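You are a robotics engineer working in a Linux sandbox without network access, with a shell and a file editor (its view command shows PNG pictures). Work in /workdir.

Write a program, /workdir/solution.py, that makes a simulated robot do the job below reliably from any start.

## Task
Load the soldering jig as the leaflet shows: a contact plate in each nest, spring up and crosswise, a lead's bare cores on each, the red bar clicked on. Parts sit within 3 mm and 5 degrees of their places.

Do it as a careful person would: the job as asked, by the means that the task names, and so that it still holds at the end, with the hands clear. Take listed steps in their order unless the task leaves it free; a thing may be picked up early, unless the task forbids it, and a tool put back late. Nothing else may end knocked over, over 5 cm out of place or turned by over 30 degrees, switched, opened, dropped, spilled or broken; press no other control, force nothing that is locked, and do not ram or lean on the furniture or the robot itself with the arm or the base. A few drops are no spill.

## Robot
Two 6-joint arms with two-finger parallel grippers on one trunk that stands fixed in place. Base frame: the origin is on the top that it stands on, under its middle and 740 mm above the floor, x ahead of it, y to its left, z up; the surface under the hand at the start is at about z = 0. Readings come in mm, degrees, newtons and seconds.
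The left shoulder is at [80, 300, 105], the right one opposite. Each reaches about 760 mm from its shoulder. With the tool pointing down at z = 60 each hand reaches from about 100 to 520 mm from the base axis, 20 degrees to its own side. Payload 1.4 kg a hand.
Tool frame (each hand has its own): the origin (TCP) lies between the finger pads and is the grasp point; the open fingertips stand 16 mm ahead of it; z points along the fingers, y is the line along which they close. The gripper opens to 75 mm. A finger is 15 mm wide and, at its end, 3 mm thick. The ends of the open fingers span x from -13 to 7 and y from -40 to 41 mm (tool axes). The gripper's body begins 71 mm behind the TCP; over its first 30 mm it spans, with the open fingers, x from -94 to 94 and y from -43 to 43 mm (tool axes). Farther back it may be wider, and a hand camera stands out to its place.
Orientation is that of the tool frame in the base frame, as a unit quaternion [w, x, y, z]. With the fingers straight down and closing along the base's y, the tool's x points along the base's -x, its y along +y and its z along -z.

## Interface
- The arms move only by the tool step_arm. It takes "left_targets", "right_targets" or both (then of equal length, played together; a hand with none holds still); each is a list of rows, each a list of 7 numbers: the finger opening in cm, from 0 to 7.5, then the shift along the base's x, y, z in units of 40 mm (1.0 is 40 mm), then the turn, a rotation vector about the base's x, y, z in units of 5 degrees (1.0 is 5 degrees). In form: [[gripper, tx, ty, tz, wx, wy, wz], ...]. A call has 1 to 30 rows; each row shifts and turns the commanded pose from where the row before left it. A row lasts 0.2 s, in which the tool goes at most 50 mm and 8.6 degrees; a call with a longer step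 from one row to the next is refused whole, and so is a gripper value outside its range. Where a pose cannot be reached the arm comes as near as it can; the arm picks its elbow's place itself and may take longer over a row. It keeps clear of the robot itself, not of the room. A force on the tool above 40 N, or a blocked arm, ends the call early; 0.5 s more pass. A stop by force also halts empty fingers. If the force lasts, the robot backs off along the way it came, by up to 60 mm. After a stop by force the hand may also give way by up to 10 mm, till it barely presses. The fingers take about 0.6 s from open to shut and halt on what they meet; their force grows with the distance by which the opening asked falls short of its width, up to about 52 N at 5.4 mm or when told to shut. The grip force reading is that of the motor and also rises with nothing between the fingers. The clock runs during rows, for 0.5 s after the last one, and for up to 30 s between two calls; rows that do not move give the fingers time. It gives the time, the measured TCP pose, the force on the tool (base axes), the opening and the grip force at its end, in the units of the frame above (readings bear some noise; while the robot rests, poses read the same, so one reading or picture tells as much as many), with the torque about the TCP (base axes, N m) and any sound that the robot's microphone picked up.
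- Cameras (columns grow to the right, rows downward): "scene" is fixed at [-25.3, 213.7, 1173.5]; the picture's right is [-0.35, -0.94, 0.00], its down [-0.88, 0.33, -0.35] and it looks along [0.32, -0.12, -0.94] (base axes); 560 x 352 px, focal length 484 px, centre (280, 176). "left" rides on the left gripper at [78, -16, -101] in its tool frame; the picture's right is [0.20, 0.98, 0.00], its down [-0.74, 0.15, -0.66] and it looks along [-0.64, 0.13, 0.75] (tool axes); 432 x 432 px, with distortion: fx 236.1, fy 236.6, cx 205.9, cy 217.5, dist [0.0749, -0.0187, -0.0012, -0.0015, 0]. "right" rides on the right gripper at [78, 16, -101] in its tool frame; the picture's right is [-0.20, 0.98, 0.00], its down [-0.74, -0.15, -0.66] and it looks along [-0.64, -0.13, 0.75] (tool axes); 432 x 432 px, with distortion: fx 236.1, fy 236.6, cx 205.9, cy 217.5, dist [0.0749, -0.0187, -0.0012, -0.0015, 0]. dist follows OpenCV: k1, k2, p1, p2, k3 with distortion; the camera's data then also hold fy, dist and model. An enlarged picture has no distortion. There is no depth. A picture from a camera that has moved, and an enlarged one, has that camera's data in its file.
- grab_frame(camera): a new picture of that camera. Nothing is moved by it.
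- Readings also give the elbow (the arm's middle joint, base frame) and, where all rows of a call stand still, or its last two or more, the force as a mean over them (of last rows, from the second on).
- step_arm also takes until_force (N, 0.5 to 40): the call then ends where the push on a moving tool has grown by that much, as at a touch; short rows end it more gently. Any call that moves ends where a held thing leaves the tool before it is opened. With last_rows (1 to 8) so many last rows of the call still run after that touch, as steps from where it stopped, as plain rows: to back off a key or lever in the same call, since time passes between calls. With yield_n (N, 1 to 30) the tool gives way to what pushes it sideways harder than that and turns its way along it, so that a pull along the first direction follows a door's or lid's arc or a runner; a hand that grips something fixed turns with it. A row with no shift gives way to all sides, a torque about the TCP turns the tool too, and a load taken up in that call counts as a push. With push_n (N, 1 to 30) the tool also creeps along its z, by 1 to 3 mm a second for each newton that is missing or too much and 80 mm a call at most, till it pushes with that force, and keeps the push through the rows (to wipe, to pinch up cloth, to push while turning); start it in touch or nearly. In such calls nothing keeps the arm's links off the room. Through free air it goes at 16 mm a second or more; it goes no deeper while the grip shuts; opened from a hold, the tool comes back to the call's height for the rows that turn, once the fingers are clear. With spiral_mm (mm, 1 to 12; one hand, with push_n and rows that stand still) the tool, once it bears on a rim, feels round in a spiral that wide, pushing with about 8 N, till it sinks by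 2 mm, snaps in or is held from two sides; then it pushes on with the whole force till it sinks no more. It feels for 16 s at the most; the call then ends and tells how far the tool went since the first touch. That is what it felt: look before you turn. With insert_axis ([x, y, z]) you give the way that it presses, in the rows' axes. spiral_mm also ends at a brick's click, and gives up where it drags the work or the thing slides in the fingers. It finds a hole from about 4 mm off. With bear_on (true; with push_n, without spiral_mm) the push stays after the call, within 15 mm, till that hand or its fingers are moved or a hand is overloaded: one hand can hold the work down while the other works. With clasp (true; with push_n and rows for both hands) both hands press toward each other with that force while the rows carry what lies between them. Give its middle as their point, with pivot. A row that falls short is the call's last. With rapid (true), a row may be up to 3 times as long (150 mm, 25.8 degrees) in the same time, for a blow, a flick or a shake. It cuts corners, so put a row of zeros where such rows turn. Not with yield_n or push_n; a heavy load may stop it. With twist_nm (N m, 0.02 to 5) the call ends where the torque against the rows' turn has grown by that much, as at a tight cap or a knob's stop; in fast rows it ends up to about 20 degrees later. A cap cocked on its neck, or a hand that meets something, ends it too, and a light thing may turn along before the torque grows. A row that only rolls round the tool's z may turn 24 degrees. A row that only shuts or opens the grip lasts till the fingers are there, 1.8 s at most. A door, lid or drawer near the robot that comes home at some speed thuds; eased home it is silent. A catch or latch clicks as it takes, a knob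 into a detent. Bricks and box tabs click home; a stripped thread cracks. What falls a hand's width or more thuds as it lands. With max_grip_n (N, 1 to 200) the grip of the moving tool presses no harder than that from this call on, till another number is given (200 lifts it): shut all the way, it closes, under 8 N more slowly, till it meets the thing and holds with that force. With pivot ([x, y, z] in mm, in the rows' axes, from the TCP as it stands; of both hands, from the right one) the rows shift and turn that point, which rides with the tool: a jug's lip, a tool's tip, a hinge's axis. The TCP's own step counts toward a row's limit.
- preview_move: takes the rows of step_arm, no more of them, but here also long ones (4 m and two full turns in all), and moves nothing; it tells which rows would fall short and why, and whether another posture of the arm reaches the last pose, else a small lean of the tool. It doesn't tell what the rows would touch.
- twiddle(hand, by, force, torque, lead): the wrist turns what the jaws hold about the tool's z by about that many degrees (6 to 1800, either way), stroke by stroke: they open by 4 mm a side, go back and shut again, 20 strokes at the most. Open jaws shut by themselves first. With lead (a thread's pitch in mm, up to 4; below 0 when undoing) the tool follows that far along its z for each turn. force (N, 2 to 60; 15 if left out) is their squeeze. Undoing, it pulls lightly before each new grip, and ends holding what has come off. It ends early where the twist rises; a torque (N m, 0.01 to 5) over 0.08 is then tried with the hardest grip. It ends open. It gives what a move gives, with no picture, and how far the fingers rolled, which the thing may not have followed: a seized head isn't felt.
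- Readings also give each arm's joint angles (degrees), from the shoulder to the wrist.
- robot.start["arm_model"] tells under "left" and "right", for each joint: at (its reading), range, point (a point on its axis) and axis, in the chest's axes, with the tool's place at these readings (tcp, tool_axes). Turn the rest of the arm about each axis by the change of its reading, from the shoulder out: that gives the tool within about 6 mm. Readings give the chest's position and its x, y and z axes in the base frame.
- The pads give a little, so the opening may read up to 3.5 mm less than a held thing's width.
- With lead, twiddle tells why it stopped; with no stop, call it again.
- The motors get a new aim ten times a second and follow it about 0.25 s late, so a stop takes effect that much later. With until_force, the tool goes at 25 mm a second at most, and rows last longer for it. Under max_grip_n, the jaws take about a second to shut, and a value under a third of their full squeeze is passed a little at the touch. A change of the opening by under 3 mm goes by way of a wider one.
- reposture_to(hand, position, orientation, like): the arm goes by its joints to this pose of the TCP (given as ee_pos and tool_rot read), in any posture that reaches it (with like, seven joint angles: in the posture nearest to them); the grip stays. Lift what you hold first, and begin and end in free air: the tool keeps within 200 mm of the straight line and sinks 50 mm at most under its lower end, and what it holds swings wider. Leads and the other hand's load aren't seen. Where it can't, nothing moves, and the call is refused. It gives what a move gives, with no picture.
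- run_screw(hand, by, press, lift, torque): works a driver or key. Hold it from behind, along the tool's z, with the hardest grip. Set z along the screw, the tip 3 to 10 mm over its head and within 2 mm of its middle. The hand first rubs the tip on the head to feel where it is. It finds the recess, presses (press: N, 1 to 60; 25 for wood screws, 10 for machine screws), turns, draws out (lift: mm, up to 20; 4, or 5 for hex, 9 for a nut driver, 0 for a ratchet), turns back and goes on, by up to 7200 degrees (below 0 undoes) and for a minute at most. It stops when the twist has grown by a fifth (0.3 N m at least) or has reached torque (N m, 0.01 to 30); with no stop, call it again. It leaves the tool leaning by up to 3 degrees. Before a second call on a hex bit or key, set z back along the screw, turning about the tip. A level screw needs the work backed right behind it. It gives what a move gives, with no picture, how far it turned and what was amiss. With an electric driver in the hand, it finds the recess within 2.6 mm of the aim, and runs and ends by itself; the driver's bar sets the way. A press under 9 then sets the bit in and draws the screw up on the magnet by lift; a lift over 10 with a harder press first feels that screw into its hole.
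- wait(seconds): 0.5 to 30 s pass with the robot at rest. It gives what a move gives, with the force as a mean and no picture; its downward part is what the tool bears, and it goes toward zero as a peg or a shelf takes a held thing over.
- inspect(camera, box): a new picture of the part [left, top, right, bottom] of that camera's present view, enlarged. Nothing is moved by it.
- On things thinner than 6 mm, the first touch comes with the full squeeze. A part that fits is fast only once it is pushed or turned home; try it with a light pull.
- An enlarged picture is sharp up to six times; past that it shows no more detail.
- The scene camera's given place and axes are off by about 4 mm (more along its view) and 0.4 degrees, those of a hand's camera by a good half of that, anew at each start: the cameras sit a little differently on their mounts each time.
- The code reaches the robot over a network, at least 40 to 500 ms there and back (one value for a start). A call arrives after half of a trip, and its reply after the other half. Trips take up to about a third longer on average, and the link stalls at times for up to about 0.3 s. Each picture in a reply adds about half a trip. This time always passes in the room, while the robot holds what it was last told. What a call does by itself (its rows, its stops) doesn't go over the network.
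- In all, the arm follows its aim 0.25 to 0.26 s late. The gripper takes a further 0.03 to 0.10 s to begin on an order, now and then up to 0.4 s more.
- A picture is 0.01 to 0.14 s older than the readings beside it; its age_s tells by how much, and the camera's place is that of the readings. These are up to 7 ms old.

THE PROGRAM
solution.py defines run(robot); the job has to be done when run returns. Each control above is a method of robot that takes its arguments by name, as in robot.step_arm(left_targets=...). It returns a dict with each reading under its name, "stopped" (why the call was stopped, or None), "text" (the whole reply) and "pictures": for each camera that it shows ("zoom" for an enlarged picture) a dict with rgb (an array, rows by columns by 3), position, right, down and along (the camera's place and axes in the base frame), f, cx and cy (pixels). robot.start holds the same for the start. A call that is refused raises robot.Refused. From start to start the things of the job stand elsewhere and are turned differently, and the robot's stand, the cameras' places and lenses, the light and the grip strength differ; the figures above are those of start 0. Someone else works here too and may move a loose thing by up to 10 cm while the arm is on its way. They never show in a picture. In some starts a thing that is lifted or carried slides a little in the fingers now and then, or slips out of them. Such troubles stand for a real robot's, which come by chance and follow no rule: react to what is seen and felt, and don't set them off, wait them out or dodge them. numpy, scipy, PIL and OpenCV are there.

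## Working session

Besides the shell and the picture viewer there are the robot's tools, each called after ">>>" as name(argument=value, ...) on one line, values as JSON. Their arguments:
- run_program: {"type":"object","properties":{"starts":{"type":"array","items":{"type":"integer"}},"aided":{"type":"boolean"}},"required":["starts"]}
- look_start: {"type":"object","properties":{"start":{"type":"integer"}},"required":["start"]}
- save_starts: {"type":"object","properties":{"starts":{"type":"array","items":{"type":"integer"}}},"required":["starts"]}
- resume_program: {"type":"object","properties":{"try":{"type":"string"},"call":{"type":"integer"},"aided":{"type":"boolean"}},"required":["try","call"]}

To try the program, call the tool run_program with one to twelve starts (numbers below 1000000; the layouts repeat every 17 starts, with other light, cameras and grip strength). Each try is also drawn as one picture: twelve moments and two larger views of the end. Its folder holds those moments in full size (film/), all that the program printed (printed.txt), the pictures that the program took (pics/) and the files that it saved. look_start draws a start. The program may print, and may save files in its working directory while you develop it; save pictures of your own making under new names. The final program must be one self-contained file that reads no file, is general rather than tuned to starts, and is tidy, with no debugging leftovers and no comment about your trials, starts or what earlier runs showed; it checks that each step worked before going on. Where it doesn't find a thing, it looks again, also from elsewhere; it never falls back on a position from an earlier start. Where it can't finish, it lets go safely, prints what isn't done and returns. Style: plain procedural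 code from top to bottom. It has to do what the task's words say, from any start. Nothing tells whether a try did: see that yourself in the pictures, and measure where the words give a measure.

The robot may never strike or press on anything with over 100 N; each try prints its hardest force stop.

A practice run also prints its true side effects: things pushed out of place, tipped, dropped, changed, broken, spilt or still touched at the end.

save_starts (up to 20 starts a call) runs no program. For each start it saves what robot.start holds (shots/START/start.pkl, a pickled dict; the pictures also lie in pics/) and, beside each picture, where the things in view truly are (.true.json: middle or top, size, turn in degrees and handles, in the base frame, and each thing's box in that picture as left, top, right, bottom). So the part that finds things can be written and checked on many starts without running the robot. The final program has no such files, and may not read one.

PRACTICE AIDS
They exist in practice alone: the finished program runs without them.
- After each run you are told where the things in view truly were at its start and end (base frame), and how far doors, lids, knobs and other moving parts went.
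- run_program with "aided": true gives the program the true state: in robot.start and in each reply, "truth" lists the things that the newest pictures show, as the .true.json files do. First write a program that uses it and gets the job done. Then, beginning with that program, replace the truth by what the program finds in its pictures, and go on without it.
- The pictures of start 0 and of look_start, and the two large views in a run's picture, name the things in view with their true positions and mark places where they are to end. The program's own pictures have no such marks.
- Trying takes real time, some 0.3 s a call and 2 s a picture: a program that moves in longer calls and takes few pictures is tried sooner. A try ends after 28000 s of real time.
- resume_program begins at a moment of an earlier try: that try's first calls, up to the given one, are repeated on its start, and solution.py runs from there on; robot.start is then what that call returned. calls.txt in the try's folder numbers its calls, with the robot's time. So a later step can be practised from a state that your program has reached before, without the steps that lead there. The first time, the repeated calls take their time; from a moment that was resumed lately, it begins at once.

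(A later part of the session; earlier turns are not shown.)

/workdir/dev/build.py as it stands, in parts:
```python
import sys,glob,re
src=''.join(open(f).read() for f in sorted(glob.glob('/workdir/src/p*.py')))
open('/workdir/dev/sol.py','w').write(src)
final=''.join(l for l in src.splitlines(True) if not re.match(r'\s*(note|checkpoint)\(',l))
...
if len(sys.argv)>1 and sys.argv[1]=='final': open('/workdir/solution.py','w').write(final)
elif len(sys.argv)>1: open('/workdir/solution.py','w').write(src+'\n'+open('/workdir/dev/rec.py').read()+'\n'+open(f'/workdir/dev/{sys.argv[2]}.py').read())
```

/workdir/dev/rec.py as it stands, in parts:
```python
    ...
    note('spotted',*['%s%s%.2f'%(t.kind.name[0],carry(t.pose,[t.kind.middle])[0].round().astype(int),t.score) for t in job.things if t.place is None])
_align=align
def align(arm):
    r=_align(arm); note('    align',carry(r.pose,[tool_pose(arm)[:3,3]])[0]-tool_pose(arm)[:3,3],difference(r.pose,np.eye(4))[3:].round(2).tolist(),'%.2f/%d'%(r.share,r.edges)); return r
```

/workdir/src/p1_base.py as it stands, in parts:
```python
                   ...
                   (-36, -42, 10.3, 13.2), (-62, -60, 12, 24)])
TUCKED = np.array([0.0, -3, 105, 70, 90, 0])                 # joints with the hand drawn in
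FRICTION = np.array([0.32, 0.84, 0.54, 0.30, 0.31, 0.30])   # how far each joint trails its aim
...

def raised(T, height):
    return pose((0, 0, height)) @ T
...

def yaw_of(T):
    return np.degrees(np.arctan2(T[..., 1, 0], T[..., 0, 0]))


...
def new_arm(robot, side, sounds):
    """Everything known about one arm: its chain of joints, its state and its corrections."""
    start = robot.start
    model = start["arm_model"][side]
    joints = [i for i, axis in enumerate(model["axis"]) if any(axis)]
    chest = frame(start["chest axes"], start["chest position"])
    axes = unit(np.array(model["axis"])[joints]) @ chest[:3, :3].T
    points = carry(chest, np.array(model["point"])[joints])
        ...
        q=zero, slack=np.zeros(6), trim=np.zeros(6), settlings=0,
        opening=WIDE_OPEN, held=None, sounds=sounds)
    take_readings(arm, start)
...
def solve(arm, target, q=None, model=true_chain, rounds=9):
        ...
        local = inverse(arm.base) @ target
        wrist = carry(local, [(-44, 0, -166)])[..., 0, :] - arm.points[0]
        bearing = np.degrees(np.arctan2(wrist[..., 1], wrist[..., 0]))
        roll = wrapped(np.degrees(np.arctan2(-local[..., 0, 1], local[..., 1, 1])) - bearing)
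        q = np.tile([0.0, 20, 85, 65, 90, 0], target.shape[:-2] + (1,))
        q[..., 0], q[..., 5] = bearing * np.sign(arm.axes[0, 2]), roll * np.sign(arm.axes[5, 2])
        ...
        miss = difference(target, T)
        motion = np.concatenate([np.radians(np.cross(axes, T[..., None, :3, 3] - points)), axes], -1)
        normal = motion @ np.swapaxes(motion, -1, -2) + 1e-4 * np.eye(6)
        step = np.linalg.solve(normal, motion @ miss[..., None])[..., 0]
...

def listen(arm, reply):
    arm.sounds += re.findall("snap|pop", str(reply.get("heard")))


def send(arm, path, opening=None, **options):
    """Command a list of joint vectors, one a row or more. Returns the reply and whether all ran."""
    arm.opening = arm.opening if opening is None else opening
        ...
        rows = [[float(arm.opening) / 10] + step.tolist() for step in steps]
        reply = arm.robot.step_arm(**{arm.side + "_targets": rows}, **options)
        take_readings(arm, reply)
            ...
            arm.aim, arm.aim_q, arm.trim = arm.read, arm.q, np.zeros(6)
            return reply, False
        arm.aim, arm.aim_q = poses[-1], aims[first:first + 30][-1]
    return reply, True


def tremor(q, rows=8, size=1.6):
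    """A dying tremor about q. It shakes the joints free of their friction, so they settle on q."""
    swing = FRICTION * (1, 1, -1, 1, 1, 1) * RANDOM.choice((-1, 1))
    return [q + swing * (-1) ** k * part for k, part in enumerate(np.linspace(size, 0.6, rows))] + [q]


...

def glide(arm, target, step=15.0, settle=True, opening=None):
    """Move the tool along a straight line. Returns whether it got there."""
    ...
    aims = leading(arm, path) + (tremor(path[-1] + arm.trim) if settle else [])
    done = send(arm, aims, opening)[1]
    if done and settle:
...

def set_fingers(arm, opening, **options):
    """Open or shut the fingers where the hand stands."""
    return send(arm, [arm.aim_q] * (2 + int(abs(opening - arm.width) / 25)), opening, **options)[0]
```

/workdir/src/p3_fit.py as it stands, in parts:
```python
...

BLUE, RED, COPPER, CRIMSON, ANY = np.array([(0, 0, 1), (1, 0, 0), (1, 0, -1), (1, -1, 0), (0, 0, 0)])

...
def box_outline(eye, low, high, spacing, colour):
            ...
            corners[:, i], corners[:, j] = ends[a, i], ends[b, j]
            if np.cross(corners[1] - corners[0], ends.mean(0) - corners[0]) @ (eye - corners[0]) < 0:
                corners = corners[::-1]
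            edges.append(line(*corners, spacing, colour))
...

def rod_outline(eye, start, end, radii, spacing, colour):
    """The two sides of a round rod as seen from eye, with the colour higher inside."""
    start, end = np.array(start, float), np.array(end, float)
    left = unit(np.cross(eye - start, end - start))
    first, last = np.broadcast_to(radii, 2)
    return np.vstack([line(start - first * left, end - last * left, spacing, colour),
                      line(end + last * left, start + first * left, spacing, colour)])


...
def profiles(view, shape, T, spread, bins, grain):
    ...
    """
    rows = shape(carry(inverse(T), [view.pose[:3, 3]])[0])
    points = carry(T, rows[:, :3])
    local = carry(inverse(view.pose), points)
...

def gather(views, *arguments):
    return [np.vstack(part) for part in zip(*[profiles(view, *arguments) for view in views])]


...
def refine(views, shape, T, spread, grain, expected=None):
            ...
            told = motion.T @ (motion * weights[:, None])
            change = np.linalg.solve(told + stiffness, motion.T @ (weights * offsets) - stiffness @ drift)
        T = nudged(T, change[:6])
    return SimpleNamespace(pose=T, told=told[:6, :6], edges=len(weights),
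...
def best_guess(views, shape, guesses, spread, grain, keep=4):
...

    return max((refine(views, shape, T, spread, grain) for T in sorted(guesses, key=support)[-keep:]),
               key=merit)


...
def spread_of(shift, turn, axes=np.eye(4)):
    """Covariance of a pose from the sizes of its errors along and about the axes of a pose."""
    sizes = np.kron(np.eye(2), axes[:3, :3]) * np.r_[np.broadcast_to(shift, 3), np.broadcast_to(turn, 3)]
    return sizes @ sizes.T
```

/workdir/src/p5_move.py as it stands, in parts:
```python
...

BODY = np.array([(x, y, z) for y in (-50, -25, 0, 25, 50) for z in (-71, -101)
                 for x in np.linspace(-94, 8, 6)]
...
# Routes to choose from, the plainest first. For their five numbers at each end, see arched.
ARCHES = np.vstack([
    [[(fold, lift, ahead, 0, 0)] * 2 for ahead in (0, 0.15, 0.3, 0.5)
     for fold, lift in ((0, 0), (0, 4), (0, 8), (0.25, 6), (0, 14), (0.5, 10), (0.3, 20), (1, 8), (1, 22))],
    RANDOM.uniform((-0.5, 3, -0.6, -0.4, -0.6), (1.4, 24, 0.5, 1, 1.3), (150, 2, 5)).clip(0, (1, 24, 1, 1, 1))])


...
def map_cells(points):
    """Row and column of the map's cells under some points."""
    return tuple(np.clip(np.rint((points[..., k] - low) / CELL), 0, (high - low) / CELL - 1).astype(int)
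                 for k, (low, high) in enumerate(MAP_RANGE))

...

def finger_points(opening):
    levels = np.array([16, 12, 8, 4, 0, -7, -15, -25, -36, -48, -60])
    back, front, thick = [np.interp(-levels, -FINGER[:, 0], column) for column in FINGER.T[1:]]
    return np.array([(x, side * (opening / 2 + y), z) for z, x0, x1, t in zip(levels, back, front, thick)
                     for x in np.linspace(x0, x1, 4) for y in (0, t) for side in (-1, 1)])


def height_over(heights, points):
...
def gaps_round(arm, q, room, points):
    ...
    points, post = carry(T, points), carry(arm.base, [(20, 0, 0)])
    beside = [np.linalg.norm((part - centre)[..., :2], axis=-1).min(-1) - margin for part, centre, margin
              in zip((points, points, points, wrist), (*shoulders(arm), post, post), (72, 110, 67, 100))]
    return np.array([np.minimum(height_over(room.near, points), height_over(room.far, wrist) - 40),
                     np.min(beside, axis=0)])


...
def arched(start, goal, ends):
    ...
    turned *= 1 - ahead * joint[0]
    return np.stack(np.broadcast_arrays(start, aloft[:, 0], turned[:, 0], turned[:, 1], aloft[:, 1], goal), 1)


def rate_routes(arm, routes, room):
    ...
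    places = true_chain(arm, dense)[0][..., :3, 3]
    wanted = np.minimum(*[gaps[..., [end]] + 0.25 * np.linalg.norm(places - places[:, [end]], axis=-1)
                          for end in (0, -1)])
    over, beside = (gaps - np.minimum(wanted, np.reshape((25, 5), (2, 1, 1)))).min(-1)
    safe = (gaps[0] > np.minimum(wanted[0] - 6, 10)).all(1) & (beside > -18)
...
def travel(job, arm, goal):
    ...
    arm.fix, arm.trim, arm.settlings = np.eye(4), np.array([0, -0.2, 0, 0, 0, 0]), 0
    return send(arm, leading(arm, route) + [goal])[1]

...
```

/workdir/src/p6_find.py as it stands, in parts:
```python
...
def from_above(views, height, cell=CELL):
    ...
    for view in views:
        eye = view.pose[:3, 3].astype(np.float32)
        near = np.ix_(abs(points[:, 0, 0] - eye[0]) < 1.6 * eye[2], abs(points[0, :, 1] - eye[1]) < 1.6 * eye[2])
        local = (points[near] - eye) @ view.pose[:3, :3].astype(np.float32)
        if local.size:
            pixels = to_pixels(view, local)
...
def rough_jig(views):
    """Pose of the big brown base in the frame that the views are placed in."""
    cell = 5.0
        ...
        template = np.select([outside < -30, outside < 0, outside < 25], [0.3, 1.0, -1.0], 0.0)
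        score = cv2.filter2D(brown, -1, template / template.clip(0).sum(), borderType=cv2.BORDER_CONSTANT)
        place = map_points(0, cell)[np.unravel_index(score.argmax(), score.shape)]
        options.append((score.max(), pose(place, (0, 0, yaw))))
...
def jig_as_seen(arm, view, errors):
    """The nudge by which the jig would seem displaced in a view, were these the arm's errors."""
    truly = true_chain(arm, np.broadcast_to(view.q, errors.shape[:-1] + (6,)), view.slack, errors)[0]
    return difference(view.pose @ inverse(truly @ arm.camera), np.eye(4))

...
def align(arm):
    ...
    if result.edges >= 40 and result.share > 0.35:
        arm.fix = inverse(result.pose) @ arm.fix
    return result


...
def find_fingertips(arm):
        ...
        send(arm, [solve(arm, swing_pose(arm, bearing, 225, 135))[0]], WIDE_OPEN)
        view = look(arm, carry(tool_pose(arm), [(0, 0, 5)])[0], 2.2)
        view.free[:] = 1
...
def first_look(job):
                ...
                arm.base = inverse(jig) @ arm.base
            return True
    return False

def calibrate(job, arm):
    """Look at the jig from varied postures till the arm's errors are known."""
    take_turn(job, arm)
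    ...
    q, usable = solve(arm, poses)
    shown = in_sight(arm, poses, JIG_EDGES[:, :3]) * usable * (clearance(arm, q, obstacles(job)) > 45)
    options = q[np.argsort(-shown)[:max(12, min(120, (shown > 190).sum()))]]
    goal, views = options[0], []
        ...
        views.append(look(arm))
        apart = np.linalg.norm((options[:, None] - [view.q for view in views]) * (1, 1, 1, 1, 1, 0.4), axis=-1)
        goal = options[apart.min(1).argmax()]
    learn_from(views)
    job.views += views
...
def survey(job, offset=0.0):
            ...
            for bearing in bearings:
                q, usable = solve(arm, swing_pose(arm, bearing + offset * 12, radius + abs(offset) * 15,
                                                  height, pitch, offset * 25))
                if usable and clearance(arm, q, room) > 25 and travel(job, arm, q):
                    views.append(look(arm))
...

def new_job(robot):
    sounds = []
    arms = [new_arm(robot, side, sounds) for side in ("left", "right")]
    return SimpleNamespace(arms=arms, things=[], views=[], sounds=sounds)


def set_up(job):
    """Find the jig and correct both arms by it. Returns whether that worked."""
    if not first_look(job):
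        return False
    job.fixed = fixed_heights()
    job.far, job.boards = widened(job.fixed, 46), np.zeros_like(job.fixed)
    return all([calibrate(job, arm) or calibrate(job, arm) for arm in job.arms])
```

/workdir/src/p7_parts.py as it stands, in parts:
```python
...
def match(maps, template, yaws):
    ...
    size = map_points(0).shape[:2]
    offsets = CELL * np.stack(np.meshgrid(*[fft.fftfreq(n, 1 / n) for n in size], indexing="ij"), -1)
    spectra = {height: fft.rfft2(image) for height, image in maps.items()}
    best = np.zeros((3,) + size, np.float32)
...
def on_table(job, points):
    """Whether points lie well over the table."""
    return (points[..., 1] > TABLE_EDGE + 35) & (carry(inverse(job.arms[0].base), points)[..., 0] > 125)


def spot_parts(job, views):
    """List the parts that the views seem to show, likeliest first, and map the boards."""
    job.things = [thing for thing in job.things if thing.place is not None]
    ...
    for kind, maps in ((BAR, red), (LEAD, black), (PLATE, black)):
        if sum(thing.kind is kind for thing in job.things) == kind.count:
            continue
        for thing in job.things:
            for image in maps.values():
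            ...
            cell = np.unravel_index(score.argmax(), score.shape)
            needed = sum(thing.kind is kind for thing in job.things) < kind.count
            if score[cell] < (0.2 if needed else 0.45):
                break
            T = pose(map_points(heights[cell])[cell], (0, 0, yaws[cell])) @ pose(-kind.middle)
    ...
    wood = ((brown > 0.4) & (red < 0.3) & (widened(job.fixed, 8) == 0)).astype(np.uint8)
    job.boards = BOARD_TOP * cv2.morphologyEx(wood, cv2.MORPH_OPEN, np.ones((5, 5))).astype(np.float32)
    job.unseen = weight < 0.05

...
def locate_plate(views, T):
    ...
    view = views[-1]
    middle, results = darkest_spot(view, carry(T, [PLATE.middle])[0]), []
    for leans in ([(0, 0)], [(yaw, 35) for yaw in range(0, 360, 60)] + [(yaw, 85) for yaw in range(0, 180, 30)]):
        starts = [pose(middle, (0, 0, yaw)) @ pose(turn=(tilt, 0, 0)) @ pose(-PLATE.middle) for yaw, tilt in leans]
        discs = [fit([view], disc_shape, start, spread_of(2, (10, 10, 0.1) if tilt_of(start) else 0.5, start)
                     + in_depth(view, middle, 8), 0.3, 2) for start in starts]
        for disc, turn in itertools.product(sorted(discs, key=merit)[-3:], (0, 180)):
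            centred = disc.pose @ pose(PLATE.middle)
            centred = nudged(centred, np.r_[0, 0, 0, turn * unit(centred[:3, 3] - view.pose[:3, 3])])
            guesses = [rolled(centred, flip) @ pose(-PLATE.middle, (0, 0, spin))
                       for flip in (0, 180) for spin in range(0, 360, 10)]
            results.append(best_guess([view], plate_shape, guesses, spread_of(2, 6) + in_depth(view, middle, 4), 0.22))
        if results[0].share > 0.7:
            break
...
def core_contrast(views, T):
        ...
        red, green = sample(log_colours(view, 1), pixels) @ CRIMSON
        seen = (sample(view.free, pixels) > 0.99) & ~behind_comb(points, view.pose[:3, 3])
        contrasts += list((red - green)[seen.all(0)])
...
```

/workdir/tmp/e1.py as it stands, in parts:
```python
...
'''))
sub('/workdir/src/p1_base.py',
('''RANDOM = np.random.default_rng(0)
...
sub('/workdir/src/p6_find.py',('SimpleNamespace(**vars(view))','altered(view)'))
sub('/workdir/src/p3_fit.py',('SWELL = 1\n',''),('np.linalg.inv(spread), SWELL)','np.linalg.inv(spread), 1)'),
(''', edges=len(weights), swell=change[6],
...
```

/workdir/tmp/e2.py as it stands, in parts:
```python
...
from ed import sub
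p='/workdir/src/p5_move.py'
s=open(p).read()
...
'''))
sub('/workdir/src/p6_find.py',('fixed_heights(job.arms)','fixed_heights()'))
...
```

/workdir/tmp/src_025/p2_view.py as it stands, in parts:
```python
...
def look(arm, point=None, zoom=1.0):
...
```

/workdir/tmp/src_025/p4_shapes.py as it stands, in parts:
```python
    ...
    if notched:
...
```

```bash
cd /workdir; cp -r src tmp/src_027; cat > tmp/e3.py <<'EOF'
import sys; sys.path.insert(0,'/workdir/dev')
from ed import sub
S='/workdir/src/'
sub(S+'p1_base.py',
('''        motion = np.concatenate([np.radians(np.cross(axes, T[..., None, :3, 3] - points)), axes], -1)
''','''        levers = T[..., None, :3, 3] - points
        motion = np.concatenate([np.radians(np.cross(axes, levers)), axes], -1)
'''),
('''    """A dying tremor about q. It shakes the joints free of their friction, so they settle on q."""
    swing = FRICTION * (1, 1, -1, 1, 1, 1) * RANDOM.choice((-1, 1))
    return [q + swing * (-1) ** k * part for k, part in enumerate(np.linspace(size, 0.6, rows))] + [q]
''','''    """A dying tremor about q. It shakes the joints free of their friction, so they settle on q."""
    swing = FRICTION * (1, 1, -1, 1, 1, 1) * RANDOM.choice((-1, 1))
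    return [q + swing * (-1) ** k * size for k, size in enumerate(np.linspace(1.6, 0.6, 8))] + [q]
'''),
('def tremor(q, rows=8, size=1.6):','def tremor(q):'),
('''def send(arm, path, opening=None, **options):
    """Command a list of joint vectors, one a row or more. Returns the reply and whether all ran."""''',
'''def send(arm, path, opening=None):
    """Command a list of joint vectors, each a row or more. Returns whether all of it ran."""'''),
('rows}, **options)','rows})'),('return reply, False','return False'),('return reply, True','return True'),
('def glide(arm, target, step=15.0, settle=True, opening=None):','def glide(arm, target, step=15.0, settle=True):'),
('done = send(arm, aims, opening)[1]','done = send(arm, aims)'),
('def set_fingers(arm, opening, **options):','def set_fingers(arm, opening):'),
('''    return send(arm, [arm.aim_q] * (2 + int(abs(opening - arm.width) / 25)), opening, **options)[0]''',
'''    rows = 2 + int(abs(opening - arm.width) / 25)
    send(arm, [arm.aim_q] * rows, min(opening, WIDE_OPEN))'''),
('''        opening=WIDE_OPEN, held=None, sounds=sounds)''','''        opening=WIDE_OPEN, held=None, grasp=None, grip=None, sounds=sounds)'''),
('''    """Everything known about one arm: its chain of joints, its state and its corrections."""''',
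'''    """Everything known about one arm: its chain of joints, its state and its corrections.

    q are its joint angles and slack the side of their play that they rest on. errors are learnt
    once and for all, fix holds only where the hand stands. grip is the pose of the held part
    in the tool frame.
    """'''),
('''def listen(arm, reply):
''','''def listen(arm, reply):
    """Keep track of the sounds that the bar makes: it snaps on, or pops off."""
'''),
('''def yaw_of(T):
    return np.degrees(np.arctan2(T[..., 1, 0], T[..., 0, 0]))
''','''def level_distance(points, others):
    return np.linalg.norm((points - others)[..., :2], axis=-1)


def bearing_of(vector):
    return np.degrees(np.arctan2(vector[..., 1], vector[..., 0]))


def yaw_of(T):
    return bearing_of(T[..., :3, 0])
'''),
('''        wrist = carry(local, [(-44, 0, -166)])[..., 0, :] - arm.points[0]
        bearing = np.degrees(np.arctan2(wrist[..., 1], wrist[..., 0]))
        roll = wrapped(np.degrees(np.arctan2(-local[..., 0, 1], local[..., 1, 1])) - bearing)
''','''        bearing = bearing_of(carry(local, [WRIST])[..., 0, :] - arm.points[0])
        roll = wrapped(bearing_of(local[..., :3, 1]) - 90 - bearing)
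'''),
('''TUCKED = np''','''WRIST = (-44, 0, -166)
TUCKED = np'''),
('''def place_of_dummy''','''x''') if 0 else ('''def raised(T, height):''','''def point_of(T, point):
    return carry(T, [point])[0]


def raised(T, height):'''))
sub(S+'p2_view.py',
('''        x, y, z = carry(inverse(tool_pose(arm) @ arm.camera), [point])[0]
''','''        x, y, z = point_of(inverse(tool_pose(arm) @ arm.camera), point)
'''),
('''        centre = np.clip(ray * arm.lens["f"] + (arm.lens["cx"], arm.lens["cy"]), half, PICTURE - half)
''','''        centre = (ray * arm.lens["f"] + (arm.lens["cx"], arm.lens["cy"])).clip(half, PICTURE - half)
'''),
('''    padded = np.concatenate([flat, np.zeros((-len(flat) % 1024, 2), np.float32)]).reshape(-1, 1024, 2)
''','''    padded = np.pad(flat, ((0, -len(flat) % 1024), (0, 0))).reshape(-1, 1024, 2)
'''),
('''    return values.reshape((-1,) + image.shape[2:])[:len(flat)].reshape(pixels.shape[:-1] + image.shape[2:])
''','''    channels = image.shape[2:]
    return values.reshape(-1, *channels)[:len(flat)].reshape(pixels.shape[:-1] + channels)
'''))
sub(S+'p3_fit.py',
('''BLUE, RED, COPPER, CRIMSON, ANY = np.array([(0, 0, 1), (1, 0, 0), (1, 0, -1), (1, -1, 0), (0, 0, 0)])''',
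'''BLUE, RED, COPPER, CRIMSON = np.array([(0, 0, 1), (1, 0, 0), (1, 0, -1), (1, -1, 0)])
ANY = np.zeros(3)'''),
('''            if np.cross(corners[1] - corners[0], ends.mean(0) - corners[0]) @ (eye - corners[0]) < 0:
''','''            inward = np.cross(corners[1] - corners[0], ends.mean(0) - corners[0])
            if inward @ (eye - corners[0]) < 0:
'''),
('''    rows = shape(carry(inverse(T), [view.pose[:3, 3]])[0])
''','''    eye = view.pose[:3, 3]
    rows = shape(point_of(inverse(T), eye))
'''),
('~behind_comb(points, view.pose[:3, 3])','~behind_comb(points, eye)'),
('''            change = np.linalg.solve(told + stiffness, motion.T @ (weights * offsets) - stiffness @ drift)
''','''            pull = motion.T @ (weights * offsets) - stiffness @ drift
            change = np.linalg.solve(told + stiffness, pull)
'''),
('''    return max((refine(views, shape, T, spread, grain) for T in sorted(guesses, key=support)[-keep:]),
               key=merit)
''','''    starts = sorted(guesses, key=support)[-keep:]
    return max((refine(views, shape, start, spread, grain) for start in starts), key=merit)
'''),
('''    sizes = np.kron(np.eye(2), axes[:3, :3]) * np.r_[np.broadcast_to(shift, 3), np.broadcast_to(turn, 3)]
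''','''    sizes = block_diag(axes[:3, :3] * shift, axes[:3, :3] * turn)
'''),
('''def gather(views, *arguments):
''','''def gather(views, *arguments):
    """The profiles of several views together."""
'''))
sub(S+'p4_shapes.py',
('''        angles = np.degrees(np.arctan2(edges[:, 1], edges[:, 0]))
        apart = np.abs(wrapped(angles[:, None] - NOTCHES)).min(1)
''','''        apart = np.abs(wrapped(bearing_of(edges)[:, None] - NOTCHES)).min(1)
'''),
('''        return np.vstack([disc_shape(eye, True), unhidden(spring, eye, (-12, -12, 0), (12, 12, DISC_TOP))]
                         + [ring((x, y, 0), 2.25, 8, -COPPER) for x, y in RIVETS])
''','''        spring = unhidden(spring, eye, (-12, -12, 0), (12, 12, DISC_TOP))
        return np.vstack([disc_shape(eye, True), spring]
                         + [ring((x, y, 0), 2.25, 8, -COPPER) for x, y in RIVETS])
'''),
('''GROMMET = np.array([(-6.1, 2.7), (-4.3, 5.7), (-1.3, 6.35), (-1.29, 4.75), (1.6, 4.75), (1.61, 6.4),
                    (4.1, 6.15), (4.11, 3.8), (8.9, 3.3)])     # x and radius
CORES = np.array([[[(-8, 2.3, -0.65), (-16, 5.3, -1.7)], [(180, 2.4, -0.4), (CORES_END, 4.7, -0.4)]],
                  [[(-8, -2.1, -0.3), (-18, -5.4, -1.4)], [(180, -2.4, -0.4), (CORES_END, -4.7, -0.4)]]])
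''','''GROMMET = np.array([(-6.1, 2.7), (-4.3, 5.7), (-1.3, 6.35), (-1.29, 4.75), (1.6, 4.75), (1.61, 6.4),
                    (4.1, 6.15), (4.11, 3.8), (8.9, 3.3)])     # x and radius
CORES = np.array([                                             # red and green, rear and front
    [[(-8, 2.3, -0.65), (-16, 5.3, -1.7)], [(180, 2.4, -0.4), (CORES_END, 4.7, -0.4)]],
    [[(-8, -2.1, -0.3), (-18, -5.4, -1.4)], [(180, -2.4, -0.4), (CORES_END, -4.7, -0.4)]]])
'''),
('''    before, points, after = [np.transpose([np.interp(np.arange(2.5, length[-1], 1.1) + step, length, column)
                                           for column in curve.T]) for step in (-0.2, 0, 0.2)]
    left = unit(np.cross(eye, (1, 0, 0)))
    return np.vstack([np.c_[points @ plane, -side * unit(after - before) @ plane, np.tile(-RED, (len(points), 1))]
                      for side, plane in ((-1, [(1, 0, 0), -left]), (1, [(1, 0, 0), left]))])
''','''    stations = np.arange(2.5, length[-1], 1.1) + np.c_[-0.2, 0, 0.2].T
    before, points, after = np.dstack([np.interp(stations, length, column) for column in curve.T])
    colours, edges = np.tile(-RED, (len(points), 1)), []
    for side in (-1, 1):
        plane = [(1, 0, 0), side * unit(np.cross(eye, (1, 0, 0)))]
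        edges.append(np.c_[points @ plane, -side * unit(after - before) @ plane, colours])
    return np.vstack(edges)
'''),
('''    edges = [grommet_outline(eye), rod_outline(eye, (11, 0, 0), (SHEATH_END - 2, 0, 0), CABLE_RADIUS, 5, -RED)]
''','''    edges = [grommet_outline(eye),
             rod_outline(eye, (11, 0, 0), (SHEATH_END - 2, 0, 0), CABLE_RADIUS, 5, -RED)]
'''),
('''colour), rod_outline(eye, *front, CORE_RADIUS, 3, colour)]
''','''colour),
                  rod_outline(eye, *front, CORE_RADIUS, 3, colour)]
'''))
sub(S+'p3_fit.py',('''def rod_outline(eye, start, end, radii, spacing, colour):''','''def rod_outline(eye, start, end, radius, spacing, colour):'''),
('''    left = unit(np.cross(eye - start, end - start))
    first, last = np.broadcast_to(radii, 2)
    return np.vstack([line(start - first * left, end - last * left, spacing, colour),
                      line(end + last * left, start + first * left, spacing, colour)])
''','''    left = radius * unit(np.cross(eye - start, end - start))
    return np.vstack([line(start - left, end - left, spacing, colour),
                      line(end + left, start + left, spacing, colour)])
'''))
sub(S+'p5_move.py',
('''BODY = np.array(''','''# Points on the underside of the hand's body and its camera, in the tool frame.
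BODY = np.array('''),
('''ARCHES = np.vstack([
    [[(fold, lift, ahead, 0, 0)] * 2 for ahead in (0, 0.15, 0.3, 0.5)
     for fold, lift in ((0, 0), (0, 4), (0, 8), (0.25, 6), (0, 14), (0.5, 10), (0.3, 20), (1, 8), (1, 22))],
    RANDOM.uniform((-0.5, 3, -0.6, -0.4, -0.6), (1.4, 24, 0.5, 1, 1.3), (150, 2, 5)).clip(0, (1, 24, 1, 1, 1))])
''','''PLAIN_ARCHES = ((0, 0), (0, 4), (0, 8), (0.25, 6), (0, 14), (0.5, 10), (0.3, 20), (1, 8), (1, 22))
ARCHES = np.vstack([
    [[(*arch, ahead, 0, 0)] * 2 for ahead in (0, 0.15, 0.3, 0.5) for arch in PLAIN_ARCHES],
    RANDOM.uniform((-0.5, 3, -0.6, -0.4, -0.6), (1.4, 24, 0.5, 1, 1.3), (150, 2, 5)),
]).clip(0, (1, 24, 1, 1, 1))
'''),
('''    return tuple(np.clip(np.rint((points[..., k] - low) / CELL), 0, (high - low) / CELL - 1).astype(int)
''','''    return tuple(np.rint((points[..., k] - low) / CELL).clip(0, (high - low) / CELL - 1).astype(int)
'''),
('''def finger_points(opening):
    levels = np.array([16, 12, 8, 4, 0, -7, -15, -25, -36, -48, -60])
    back, front, thick = [np.interp(-levels, -FINGER[:, 0], column) for column in FINGER.T[1:]]
    return np.array([(x, side * (opening / 2 + y), z) for z, x0, x1, t in zip(levels, back, front, thick)
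                     for x in np.linspace(x0, x1, 4) for y in (0, t) for side in (-1, 1)])
''','''def finger_points(opening):
    """Points all over both fingers, in the tool frame."""
    levels = np.array([16, 12, 8, 4, 0, -7, -15, -25, -36, -48, -60])
    sections = zip(*[np.interp(-levels, -FINGER[:, 0], column) for column in FINGER.T])
    return np.array([(x, side * (opening / 2 + y), z) for z, back, front, thick in sections
                     for x in np.linspace(back, front, 4) for y in (0, thick) for side in (-1, 1)])
'''),
('''    beside = [np.linalg.norm((part - centre)[..., :2], axis=-1).min(-1) - margin for part, centre, margin
              in zip((points, points, points, wrist), (*shoulders(arm), post, post), (72, 110, 67, 100))]
    return np.array([np.minimum(height_over(room.near, points), height_over(room.far, wrist) - 40),
                     np.min(beside, axis=0)])
''','''    own, other = shoulders(arm)
    over = np.minimum(height_over(room.near, points), height_over(room.far, wrist) - 40)
    beside = [level_distance(part, centre).min(-1) - margin for part, centre, margin in
              ((points, own, 72), (points, other, 110), (points, post, 67), (wrist, post, 100))]
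    return np.array([over, np.min(beside, axis=0)])
'''),
('''    return np.stack(np.broadcast_arrays(start, aloft[:, 0], turned[:, 0], turned[:, 1], aloft[:, 1], goal), 1)
''','''    corners = start, aloft[:, 0], turned[:, 0], turned[:, 1], aloft[:, 1], goal
    return np.stack(np.broadcast_arrays(*corners), 1)
'''),
('''    wanted = np.minimum(*[gaps[..., [end]] + 0.25 * np.linalg.norm(places - places[:, [end]], axis=-1)
                          for end in (0, -1)])
''','''    wanted = np.minimum(*[gaps[..., [end]] + np.linalg.norm(places - places[:, [end]], axis=-1) / 4
                          for end in (0, -1)])
'''),
('[goal])[1]','[goal])'))
sub(S+'p6_find.py',
('''        near = np.ix_(abs(points[:, 0, 0] - eye[0]) < 1.6 * eye[2], abs(points[0, :, 1] - eye[1]) < 1.6 * eye[2])
''','''        near = np.ix_(abs(points[:, 0, 0] - eye[0]) < 1.6 * eye[2],
                      abs(points[0, :, 1] - eye[1]) < 1.6 * eye[2])
'''),
('''        score = cv2.filter2D(brown, -1, template / template.clip(0).sum(), borderType=cv2.BORDER_CONSTANT)
''','''        template /= template.clip(0).sum()
        score = cv2.filter2D(brown, -1, template, borderType=cv2.BORDER_CONSTANT)
'''),
('''    """Pose of the big brown base in the frame that the views are placed in."""''','''    """Score and pose of the big brown base, in the frame that the views are placed in."""'''),
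('''    truly = true_chain(arm, np.broadcast_to(view.q, errors.shape[:-1] + (6,)), view.slack, errors)[0]
''','''    truly = true_chain(arm, np.tile(view.q, (len(errors), 1)), view.slack, errors)[0]
'''),
('''        arm.fix = inverse(result.pose) @ arm.fix
    return result
''','''        arm.fix = inverse(result.pose) @ arm.fix
    note("    align", point_of(result.pose, tool_pose(arm)[:3, 3]) - tool_pose(arm)[:3, 3], result.share, result.edges)
'''),
('carry(tool_pose(arm), [(0, 0, 5)])[0]','point_of(tool_pose(arm), (0, 0, 5))'),
('''    shown = in_sight(arm, poses, JIG_EDGES[:, :3]) * usable * (clearance(arm, q, obstacles(job)) > 45)
''','''    usable &= clearance(arm, q, obstacles(job)) > 45
    shown = usable * in_sight(arm, poses, JIG_EDGES[:, :3])
'''),
('''        apart = np.linalg.norm((options[:, None] - [view.q for view in views]) * (1, 1, 1, 1, 1, 0.4), axis=-1)
        goal = options[apart.min(1).argmax()]
''','''        apart = (options[:, None] - [view.q for view in views]) * (1, 1, 1, 1, 1, 0.4)
        goal = options[np.linalg.norm(apart, axis=-1).min(1).argmax()]
'''),
('''    """Look at the jig from varied postures till the arm's errors are known."""''','''    """Learn an arm's errors by looking at the jig from varied postures. Returns whether it was
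    seen often enough."""'''),
('''                q, usable = solve(arm, swing_pose(arm, bearing + offset * 12, radius + abs(offset) * 15,
                                                  height, pitch, offset * 25))
''','''                hand = swing_pose(arm, bearing + offset * 12, radius + abs(offset) * 15, height,
                                  pitch, offset * 25)
                q, usable = solve(arm, hand)
'''),
('''def new_job(robot):
    sounds = []
    arms = [new_arm(robot, side, sounds) for side in ("left", "right")]
    return SimpleNamespace(arms=arms, things=[], views=[], sounds=sounds)


def set_up(job):
    """Find the jig and correct both arms by it. Returns whether that worked."""
    if not first_look(job):
        return False
    job.fixed = fixed_heights()
    job.far, job.boards = widened(job.fixed, 46), np.zeros_like(job.fixed)
    return all([calibrate(job, arm) or calibrate(job, arm) for arm in job.arms])
''','''def new_job(robot):
    """The arms, the parts found so far, the maps of the table and what has been heard."""
    sounds, fixed = [], fixed_heights()
    return SimpleNamespace(
        arms=[new_arm(robot, side, sounds) for side in ("left", "right")], things=[], views=[],
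        fixed=fixed, far=widened(fixed, 46), boards=0 * fixed, unseen=None, sounds=sounds)


def set_up(job):
    """Find the jig and correct both arms by it. Returns whether that worked."""
    return first_look(job) and all(calibrate(job, arm) or calibrate(job, arm) for arm in job.arms)
'''))
sub('/workdir/dev/rec.py',('''_align=align
def align(arm):
    r=_align(arm); note('    align',carry(r.pose,[tool_pose(arm)[:3,3]])[0]-tool_pose(arm)[:3,3],difference(r.pose,np.eye(4))[3:].round(2).tolist(),'%.2f/%d'%(r.share,r.edges)); return r
''',''))
sub(S+'p7_parts.py',
('''    offsets = CELL * np.stack(np.meshgrid(*[fft.fftfreq(n, 1 / n) for n in size], indexing="ij"), -1)
''','''    offsets = CELL * np.dstack(np.meshgrid(*[fft.fftfreq(n, 1 / n) for n in size], indexing="ij"))
'''),
('''    return (points[..., 1] > TABLE_EDGE + 35) & (carry(inverse(job.arms[0].base), points)[..., 0] > 125)
''','''    ahead = carry(inverse(job.arms[0].base), points)[..., 0]
    return (points[..., 1] > TABLE_EDGE + 35) & (ahead > 125)
'''),
('''    """List the parts that the views seem to show, likeliest first, and map the boards."""''',
'''    """List the loose parts that the views seem to show, and map the boards.

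    A part's place is the number of the place on the jig that it is in, or None. seen_by is the
    arm that has last seen exactly how it lies.
    """'''),
('''        if sum(thing.kind is kind for thing in job.things) == kind.count:
            continue
''','''        missing = kind.count - sum(thing.kind is kind for thing in job.things)
        if not missing:
            continue
'''),
('''            needed = sum(thing.kind is kind for thing in job.things) < kind.count
            if score[cell] < (0.2 if needed else 0.45):
''','''            if score[cell] < (0.2 if count < missing else 0.45):
'''),
('''    job.boards = BOARD_TOP * cv2.morphologyEx(wood, cv2.MORPH_OPEN, np.ones((5, 5))).astype(np.float32)
''','''    job.boards = np.float32(BOARD_TOP) * cv2.morphologyEx(wood, cv2.MORPH_OPEN, np.ones((5, 5)))
'''),
('''    middle, results = darkest_spot(view, carry(T, [PLATE.middle])[0]), []
    for leans in ([(0, 0)], [(yaw, 35) for yaw in range(0, 360, 60)] + [(yaw, 85) for yaw in range(0, 180, 30)]):
        starts = [pose(middle, (0, 0, yaw)) @ pose(turn=(tilt, 0, 0)) @ pose(-PLATE.middle) for yaw, tilt in leans]
        discs = [fit([view], disc_shape, start, spread_of(2, (10, 10, 0.1) if tilt_of(start) else 0.5, start)
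                     + in_depth(view, middle, 8), 0.3, 2) for start in starts]
        for disc, turn in itertools.product(sorted(discs, key=merit)[-3:], (0, 180)):
            centred = disc.pose @ pose(PLATE.middle)
            centred = nudged(centred, np.r_[0, 0, 0, turn * unit(centred[:3, 3] - view.pose[:3, 3])])
            guesses = [rolled(centred, flip) @ pose(-PLATE.middle, (0, 0, spin))
                       for flip in (0, 180) for spin in range(0, 360, 10)]
            results.append(best_guess([view], plate_shape, guesses, spread_of(2, 6) + in_depth(view, middle, 4), 0.22))
''','''    middle, results = darkest_spot(view, point_of(T, PLATE.middle)), []
    tipped = [(yaw, 35) for yaw in range(0, 360, 60)] + [(yaw, 85) for yaw in range(0, 180, 30)]
    for leans in ([(0, 0)], tipped):
        discs = []
        for yaw, tilt in leans:
            start = rolled(pose(middle, (0, 0, yaw)), tilt) @ pose(-PLATE.middle)
            spread = spread_of(2, (10, 10, 0.1) if tilt else 0.5, start) + in_depth(view, middle, 8)
            discs.append(fit([view], disc_shape, start, spread, 0.3, 2))
        spread = spread_of(2, 6) + in_depth(view, middle, 4)
        for disc, turn in itertools.product(sorted(discs, key=merit)[-3:], (0, 180)):
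            centred = disc.pose @ pose(PLATE.middle)
            sight_line = unit(centred[:3, 3] - view.pose[:3, 3])
            centred = nudged(centred, np.r_[0, 0, 0, turn * sight_line])
            guesses = [rolled(centred, flip) @ pose(-PLATE.middle, (0, 0, spin))
                       for flip in (0, 180) for spin in range(0, 360, 10)]
            results.append(best_guess([view], plate_shape, guesses, spread, 0.22))
'''))
EOF
python3 tmp/e3.py
cat > src/p8_kinds.py <<'EOF'


# ---------------------------------------------------------------------------------------------
# The three kinds of parts: how they look from above, how to hold them and where they belong

def cloud(*boxes):
    """Points all through some boxes, each given by two corners."""
    grids = [np.meshgrid(*[np.linspace(low, high, int((high - low) / 4) + 2)
                           for low, high in zip(*box)]) for box in boxes]
    return np.vstack([np.stack(grid, -1).reshape(-1, 3) for grid in grids])


def circle(centre, radius, count):
    return ring(centre, radius, count, ANY)[:, :3]


def grasp(tips, yaw, pitch, opening, widths, focus, effort=0.0, final=True):
    """A grasp in the part's frame. The fingers reach down to tips and shut to a width within
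    widths; the camera watches focus. Only a final grasp may set the part in its place."""
    hand = hand_pose((0, 0, 0), yaw, pitch)
    shift = tips - point_of(hand, (0.5, 0, TIP_Z - 4))
    shift[2] = tips[2] - carry(hand, finger_points(0))[:, 2].min()
    return SimpleNamespace(hand=pose(shift) @ hand, opening=opening, widths=widths, focus=focus,
                           effort=effort + (pitch / 25) ** 2, final=final)


def shot(focus, viewpoints, zoom, yaws=range(0, 360, 15), pitches=(-15, 0, 15, 30)):
    """How to photograph a point of a part. Each viewpoint, the point's place in the tool frame,
    gives one picture; the hand may have any of the yaws and pitches."""
    hands = [hand_pose((0, 0, 0), yaw, pitch) for yaw in yaws for pitch in pitches]
    return SimpleNamespace(focus=focus, viewpoints=np.array(viewpoints, float), zoom=zoom,
                           hands=np.array(hands))


# Of a kind: template and yaws serve to spot it on the map. points fill it, hull are its lowest
# points, and lying is its pose on a table, from which it may be turned by sway. search and check
# are the shots of it loose and placed. way_in leads it to a place, in the jig's axes, once its
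# keys stand right; limits are the least and the most by which it may differ from that place.
PITCHES = (-30, -20, -10, 0, 10, 20, 28, 35)
PLATE = SimpleNamespace(
    name="plate", count=5, shape=plate_shape, locate=locate_plate, middle=np.array([0, 0, 1.5]),
    template=lambda x, y: np.select([np.hypot(x, y) < 11.5, abs(np.hypot(x, y) - 19) < 3], [1, -1]),
    yaws=[0],
    points=np.vstack([cloud(CROSSBAR, ((-8, -8, 0), (8, 8, 3))), circle((0, 0, 3), 13, 16)]),
    hull=np.vstack([circle((0, 0, 0), DISC_RADIUS, 12), CROSSBAR]),
    lying=np.eye(4), sway=(3, 3, 3), zoom=4, keys=[(0, 0, 0)],
    search=shot((0, 0, 1.5), [(15, 0, 70)], 4),
    check=shot((0, 0, 1.5), [(15, 0, 70)], 4),
    grasps=[grasp((SPRING_X, 0, 5.8), yaw, pitch, opening, (0.3, 3), (0, 0, 5), effort)
            for yaw in (-90, 90) for pitch in PITCHES for opening, effort in ((12, 0), (7, 2))],
    places=pose([(NEST_X, lane, NEST_FLOOR) for lane in LANES], (0, 0, 180)),
    way_in=[(0, 0, 8), (0, 0, -2.5)],
    limits=[(-2.8, -2.8, -3, -1.6, -1.6, -3), (2.8, 2.8, 2.7, 1.6, 1.6, 3)])
LEAD = SimpleNamespace(
    name="lead", count=5, shape=lead_shape, locate=locate_lead, middle=np.array([82.0, 0, 0]),
    template=lambda x, y: (x < 86) * np.select([y < 2.5, abs(y - 9) < 2], [1, -1]),
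    yaws=range(0, 180, 3),
    points=cloud(((-38, -10, 0), (-16, 10, 2)), ((-16, -4, 0), (4, 4, 5)),
                 ((4, -2, 0), (208, 2, 3))),
    hull=np.array([(-38, -11, -2), (-38, 11, -2), (0, 0, -6.5), (208, -5, -1), (208, 5, -1)]
                  + [(x, 0, -3) for x in range(10, 200, 10)]),
    lying=pose((0, 0, 6.5), (0, 1.2, 0)), sway=(0.2, 0.8, 1), zoom=2, keys=[(0, 0, 0), (136, 0, 0)],
    search=shot((82, 0, 0), [(-15, 0, 110), (45, 0, 110)], 1),
    check=shot((0, 0, 0), [(8, 0, 62)], 3.5, (-105, -90, -75, 75, 90, 105), (15, 25)),
    grasps=[grasp((x, 0, -5.3), yaw, pitch, opening, (3.5, 7.5), (focus, 0, 0), effort)
            for x, yaw, focus, opening, effort in (
                (56, 0, 16, 16, 0), (46, 0, 10, 16, 0.5), (65, 0, 20, 12, 2.5),
                (112, 180, 150, 16, 2), (100, 180, 140, 12, 4))
            for pitch in PITCHES],
    places=pose([(-92.8, lane, 29) for lane in LANES]),
    way_in=[(-1.7, 0, 12), (-1.7, 0, 4.5), (3, 0, 4), (2.5, 0, -3)],
    limits=[(-2.1, -2.5, -4, -12, -2, -1.5), (4, 2.5, 1.65, 12, 2, 1.5)])
BAR = SimpleNamespace(
    name="bar", count=1, shape=bar_shape, locate=locate_bar, middle=np.array([0, 0, 12.0]),
    template=lambda x, y: np.select([(x < 146) & (y < 10), (x < 156) & (y < 22)], [1, -1]),
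    yaws=range(0, 180, 3),
    points=cloud(BEAM, HANDLE),
    hull=np.array([(x, y, 0) for x in np.linspace(-146, 146, 30) for y in (-11, 11)]),
    lying=np.eye(4), sway=(1, 0.7, 1), zoom=2, keys=[(-POST_Y, 0, 0), (POST_Y, 0, 0)],
    search=shot((0, 0, 12), [(-15, 0, 120), (45, 0, 120)], 1),
    grasps=[grasp((0, 0, 12.5), yaw, pitch, 28, (11, 19), (focus, 0, 15), abs(pitch) / 15)
            for yaw, focus in ((0, -40), (180, 40)) for pitch in PITCHES]
    + [grasp((x, 0, 1.5), yaw, pitch, 34, (17, 24), (focus, 0, 10), 5, final=False)
       for x, yaw, focus in ((-90, 0, -130), (70, 0, 30), (90, 180, 130), (-70, 180, -30))
       for pitch in (-25, 0, 20, 35)],
    places=pose((POST_X, 0, POST_TOP), [(0, 0, -90), (0, 0, 90)]),
    way_in=[(0, 0, 23), (0, -3, 16), (0, 3, 14), (0, 0, 8), (0, 0, -1)],
    limits=[(-3, -5, -4, -2, -4, -2), (3, 5, 4, 2, 4, 2)])
KINDS = [PLATE, LEAD, BAR]


# ---------------------------------------------------------------------------------------------
# Planning

def backed_off(hand):
    """Hand poses drawn back as steeply upward as the plane of the pads allows."""
    closing = hand[..., :3, 1]
    return pose(HOVER * unit((0, 0, 1) - closing * closing[..., 2:] + 1e-9)) @ hand


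def effort_of(arm, hands, opening, room):
    """How awkward it is to work the fingers at these hand poses; infinite if it can't be done."""
    effort = np.full(len(hands), np.inf)
    reach = level_distance(carry(hands, [WRIST])[:, 0], shoulders(arm)[0])
    near = np.flatnonzero((reach < 540) & (tilt_of(hands) > 125))
    if len(near):
        q, usable = solve(arm, hands[near])
        above, free = solve(arm, backed_off(hands[near]), q, rounds=4)
        fingers = carry(hands[near], finger_points(opening))
        gap = gaps_round(arm, q, room, BODY).min(0)
        usable &= free & (gap > 3) & (height_over(room.fixed, fingers) > -6)
        strain = (12 / np.minimum(spare(arm, q), spare(arm, above)).clip(1)
                  + (55 - above[:, 2]).clip(0) / 6 + (q[:, 2] - 135).clip(0) / 3)
        crowding = ((15 - gap).clip(0) / 4 + (-height_over(room.loose, fingers)).clip(0) / 2
                    + (-2 - height_over(room.close, fingers)).clip(0, 10) / 5)
        effort[near] = np.where(usable, strain + crowding, np.inf)
    return effort


def efforts(job, grasps, poses, room):
    """Effort by arm, grasp and pose of the part. It counts if a comb hides the part."""
    def effort(arm, way):
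        eyes = (backed_off(poses @ way.hand) @ arm.camera)[:, None, :3, 3]
        hidden = behind_comb(carry(poses, way.focus + circle((0, 0, -2), 10, 8)), eyes).mean(1)
        return effort_of(arm, poses @ way.hand, way.opening, room) + way.effort + 12 * hidden

    return np.array([[effort(arm, way) for way in grasps] for arm in job.arms])


def free_spots(job, kind, lying, room, count):
    """Poses in which a part could be laid down, lying so, clear of everything. Half of them are
    drawn from between the arms. A plate may also lie on the jig's base."""
    draws = RANDOM.uniform((-260, -640, 0, 0, 0, -180), (140, 640, 0, 0, 0, 180), (20000, 6))
    draws[::2, 1] = RANDOM.normal(job.arms[0].base[1, 3], 130, 10000)
    if kind is PLATE:
        draws[:, 2] = BASE_TOP * (np.abs(draws[:, :2]) + 20 < BASE_HALF).all(1)
    spots = pose(draws[:, :3], draws[:, 3:]) @ pose(-kind.middle * (1, 1, 0)) @ lying
    points = carry(spots, kind.hull)
    cells = map_cells(points)
    clear = (widened(room.everything, 16)[cells] == draws[:, 2:3]) & ~job.unseen[cells]
    return spots[(clear & on_table(job, points)).all(1)][:count]


def can_carry(arm, thing, way, target, room):
    """Whether there is a clear route for a part from where it lies to a target."""
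    start, goal = solve(arm, raised(np.array([thing.pose, target]), HOVER) @ way.hand)[0]
    laden = altered(arm, q=start, held=thing, grip=inverse(way.hand), opening=0)
    return find_route(laden, goal, room) is not None


def plan(job, thing, goals, grasps, lying, direct=True):
    """The next move that brings a part toward one of the goals: arm, grasp, target, and the goal's
    number if the target is one. Where no grasp serves both ends, the target is a spot between."""
    room = obstacles(job, thing)
    taking = efforts(job, grasps, thing.pose[None], room)
    if np.isinf(taking.min()) or not len(goals):
        return None
    taking += RANDOM.uniform(0, 2 * thing.failures, taking.shape)
    placing = efforts(job, grasps, goals, room) + (tilt_of(goals) / 25) ** 2
    placing[:, [not way.final for way in grasps]] = np.inf
    total, targets = taking + placing + (0 if direct else np.inf), goals
    if total.min() > 14:
        spots = free_spots(job, thing.kind, lying, room, 600)
        laying, onward = efforts(job, grasps, spots, room), placing.min(2, keepdims=True)
        for _ in range(3):
            by_spot = laying + (laying + onward).min((0, 1)) + 5
            onward = np.minimum(onward, by_spot.min(2, keepdims=True, initial=np.inf))
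        by_spot += level_distance(spots[:, :3, 3], thing.pose[:3, 3]) / 400
        total = np.concatenate([total, taking + by_spot], 2)
        targets = np.concatenate([goals, spots])
    for _ in range(15):
        if np.isinf(total.min()):
            break
        arm, way, target = np.unravel_index(total.argmin(), total.shape)
        note("  option", arm, way, target, total.min())
        if can_carry(job.arms[arm], thing, grasps[way], targets[target], room):
            return SimpleNamespace(arm=job.arms[arm], grasp=grasps[way], target=targets[target],
                                   goal=target if target < len(goals) else None)
        note("cannot carry")
        total[arm, :, target] += 3
        total[arm, way, target] = np.inf
    return None


def plan_by_rim(job, thing):
    """A move that takes a tipped or far plate by its rim and sets it down near by, where it
    falls upright."""
    T, room, grasps = thing.pose, obstacles(job, thing), []
    middle, floor = point_of(T, PLATE.middle), carry(T, PLATE.hull)[:, 2].min()
    outward = min(middle - shoulders(job.arms[0]), key=np.linalg.norm)
    hinge = unit(np.cross(T[:3, 2] if tilt_of(T) > 12 else outward, (0, 0, 1)) + 1e-9)
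    for side, pitch in itertools.product((-90, 90), (-40, -33, -20, 0, 20, 33, 39, 44)):
        hand = hand_pose(middle, bearing_of(hinge) + side, pitch) @ pose((0, 0, 5 - TIP_Z))
        hand = raised(hand, max(0, floor - 0.7 - carry(hand, finger_points(0))[:, 2].min()))
        grasps.append(SimpleNamespace(hand=inverse(T) @ hand, opening=38, widths=(22, 30),
                                      focus=PLATE.middle, effort=(pitch / 45) ** 2, final=True))
    attitudes = [pose(turn=hinge * (tilt_of(T) - tilt)) @ pose(-middle) @ T
                 for tilt in (tilt_of(T), 0, 25, 45, 56, 64)]
    lying, *leaning = [raised(A, -carry(A, PLATE.hull)[:, 2].min()) for A in attitudes]
    goals = np.concatenate([free_spots(job, PLATE, A, room, 200) for A in leaning])
    reach = level_distance(goals[:, :3, 3], shoulders(job.arms[0])[:, None])
    move = plan(job, thing, goals[(abs(reach - 320) < 90).any(0)], grasps, lying)
    return move and altered(move, goal=None)


def plan_unrolling(job, thing, places, direct):
    """A move for a lead. One that has rolled is turned back by leaning the hand: as it lays it
    down and, if there is room under the lead, the other way as it takes it."""
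    roll = roll_of(thing.pose)
    high = height_over(job.fixed, carry(thing.pose, [(56, 0, 0)])) > 12
    for taking, laying in ((35 * high, 35), (0, 35), (0, 20), (0, 0)):
        held = roll - np.clip(roll / 2, -taking, taking)
        left = held - np.clip(held, -laying, laying)
        grasps = [altered(way, hand=pose(turn=(-held, 0, 0)) @ way.hand) for way in LEAD.grasps]
        move = plan(job, thing, rolled(places, left), grasps, rolled(LEAD.lying, held), direct)
        if move or abs(roll) < 8:
            break
    return move


def plan_move(job, thing, places, direct):
    """The next move for a part, toward one of some places; None if there is none."""
    kind = thing.kind
    if kind is LEAD:
        return plan_unrolling(job, thing, places, direct)
    if kind is PLATE and tilt_of(thing.pose) > 50:
        return plan_by_rim(job, thing)
    move = plan(job, thing, places, kind.grasps, kind.lying, direct)
    return plan_by_rim(job, thing) if kind is PLATE and not move else move
EOF
python3 dev/build.py; awk 'length>100{print FILENAME": "FNR": "$0}' src/p[1-8]*.py | grep -v "note("
```

```text
(no output)
```

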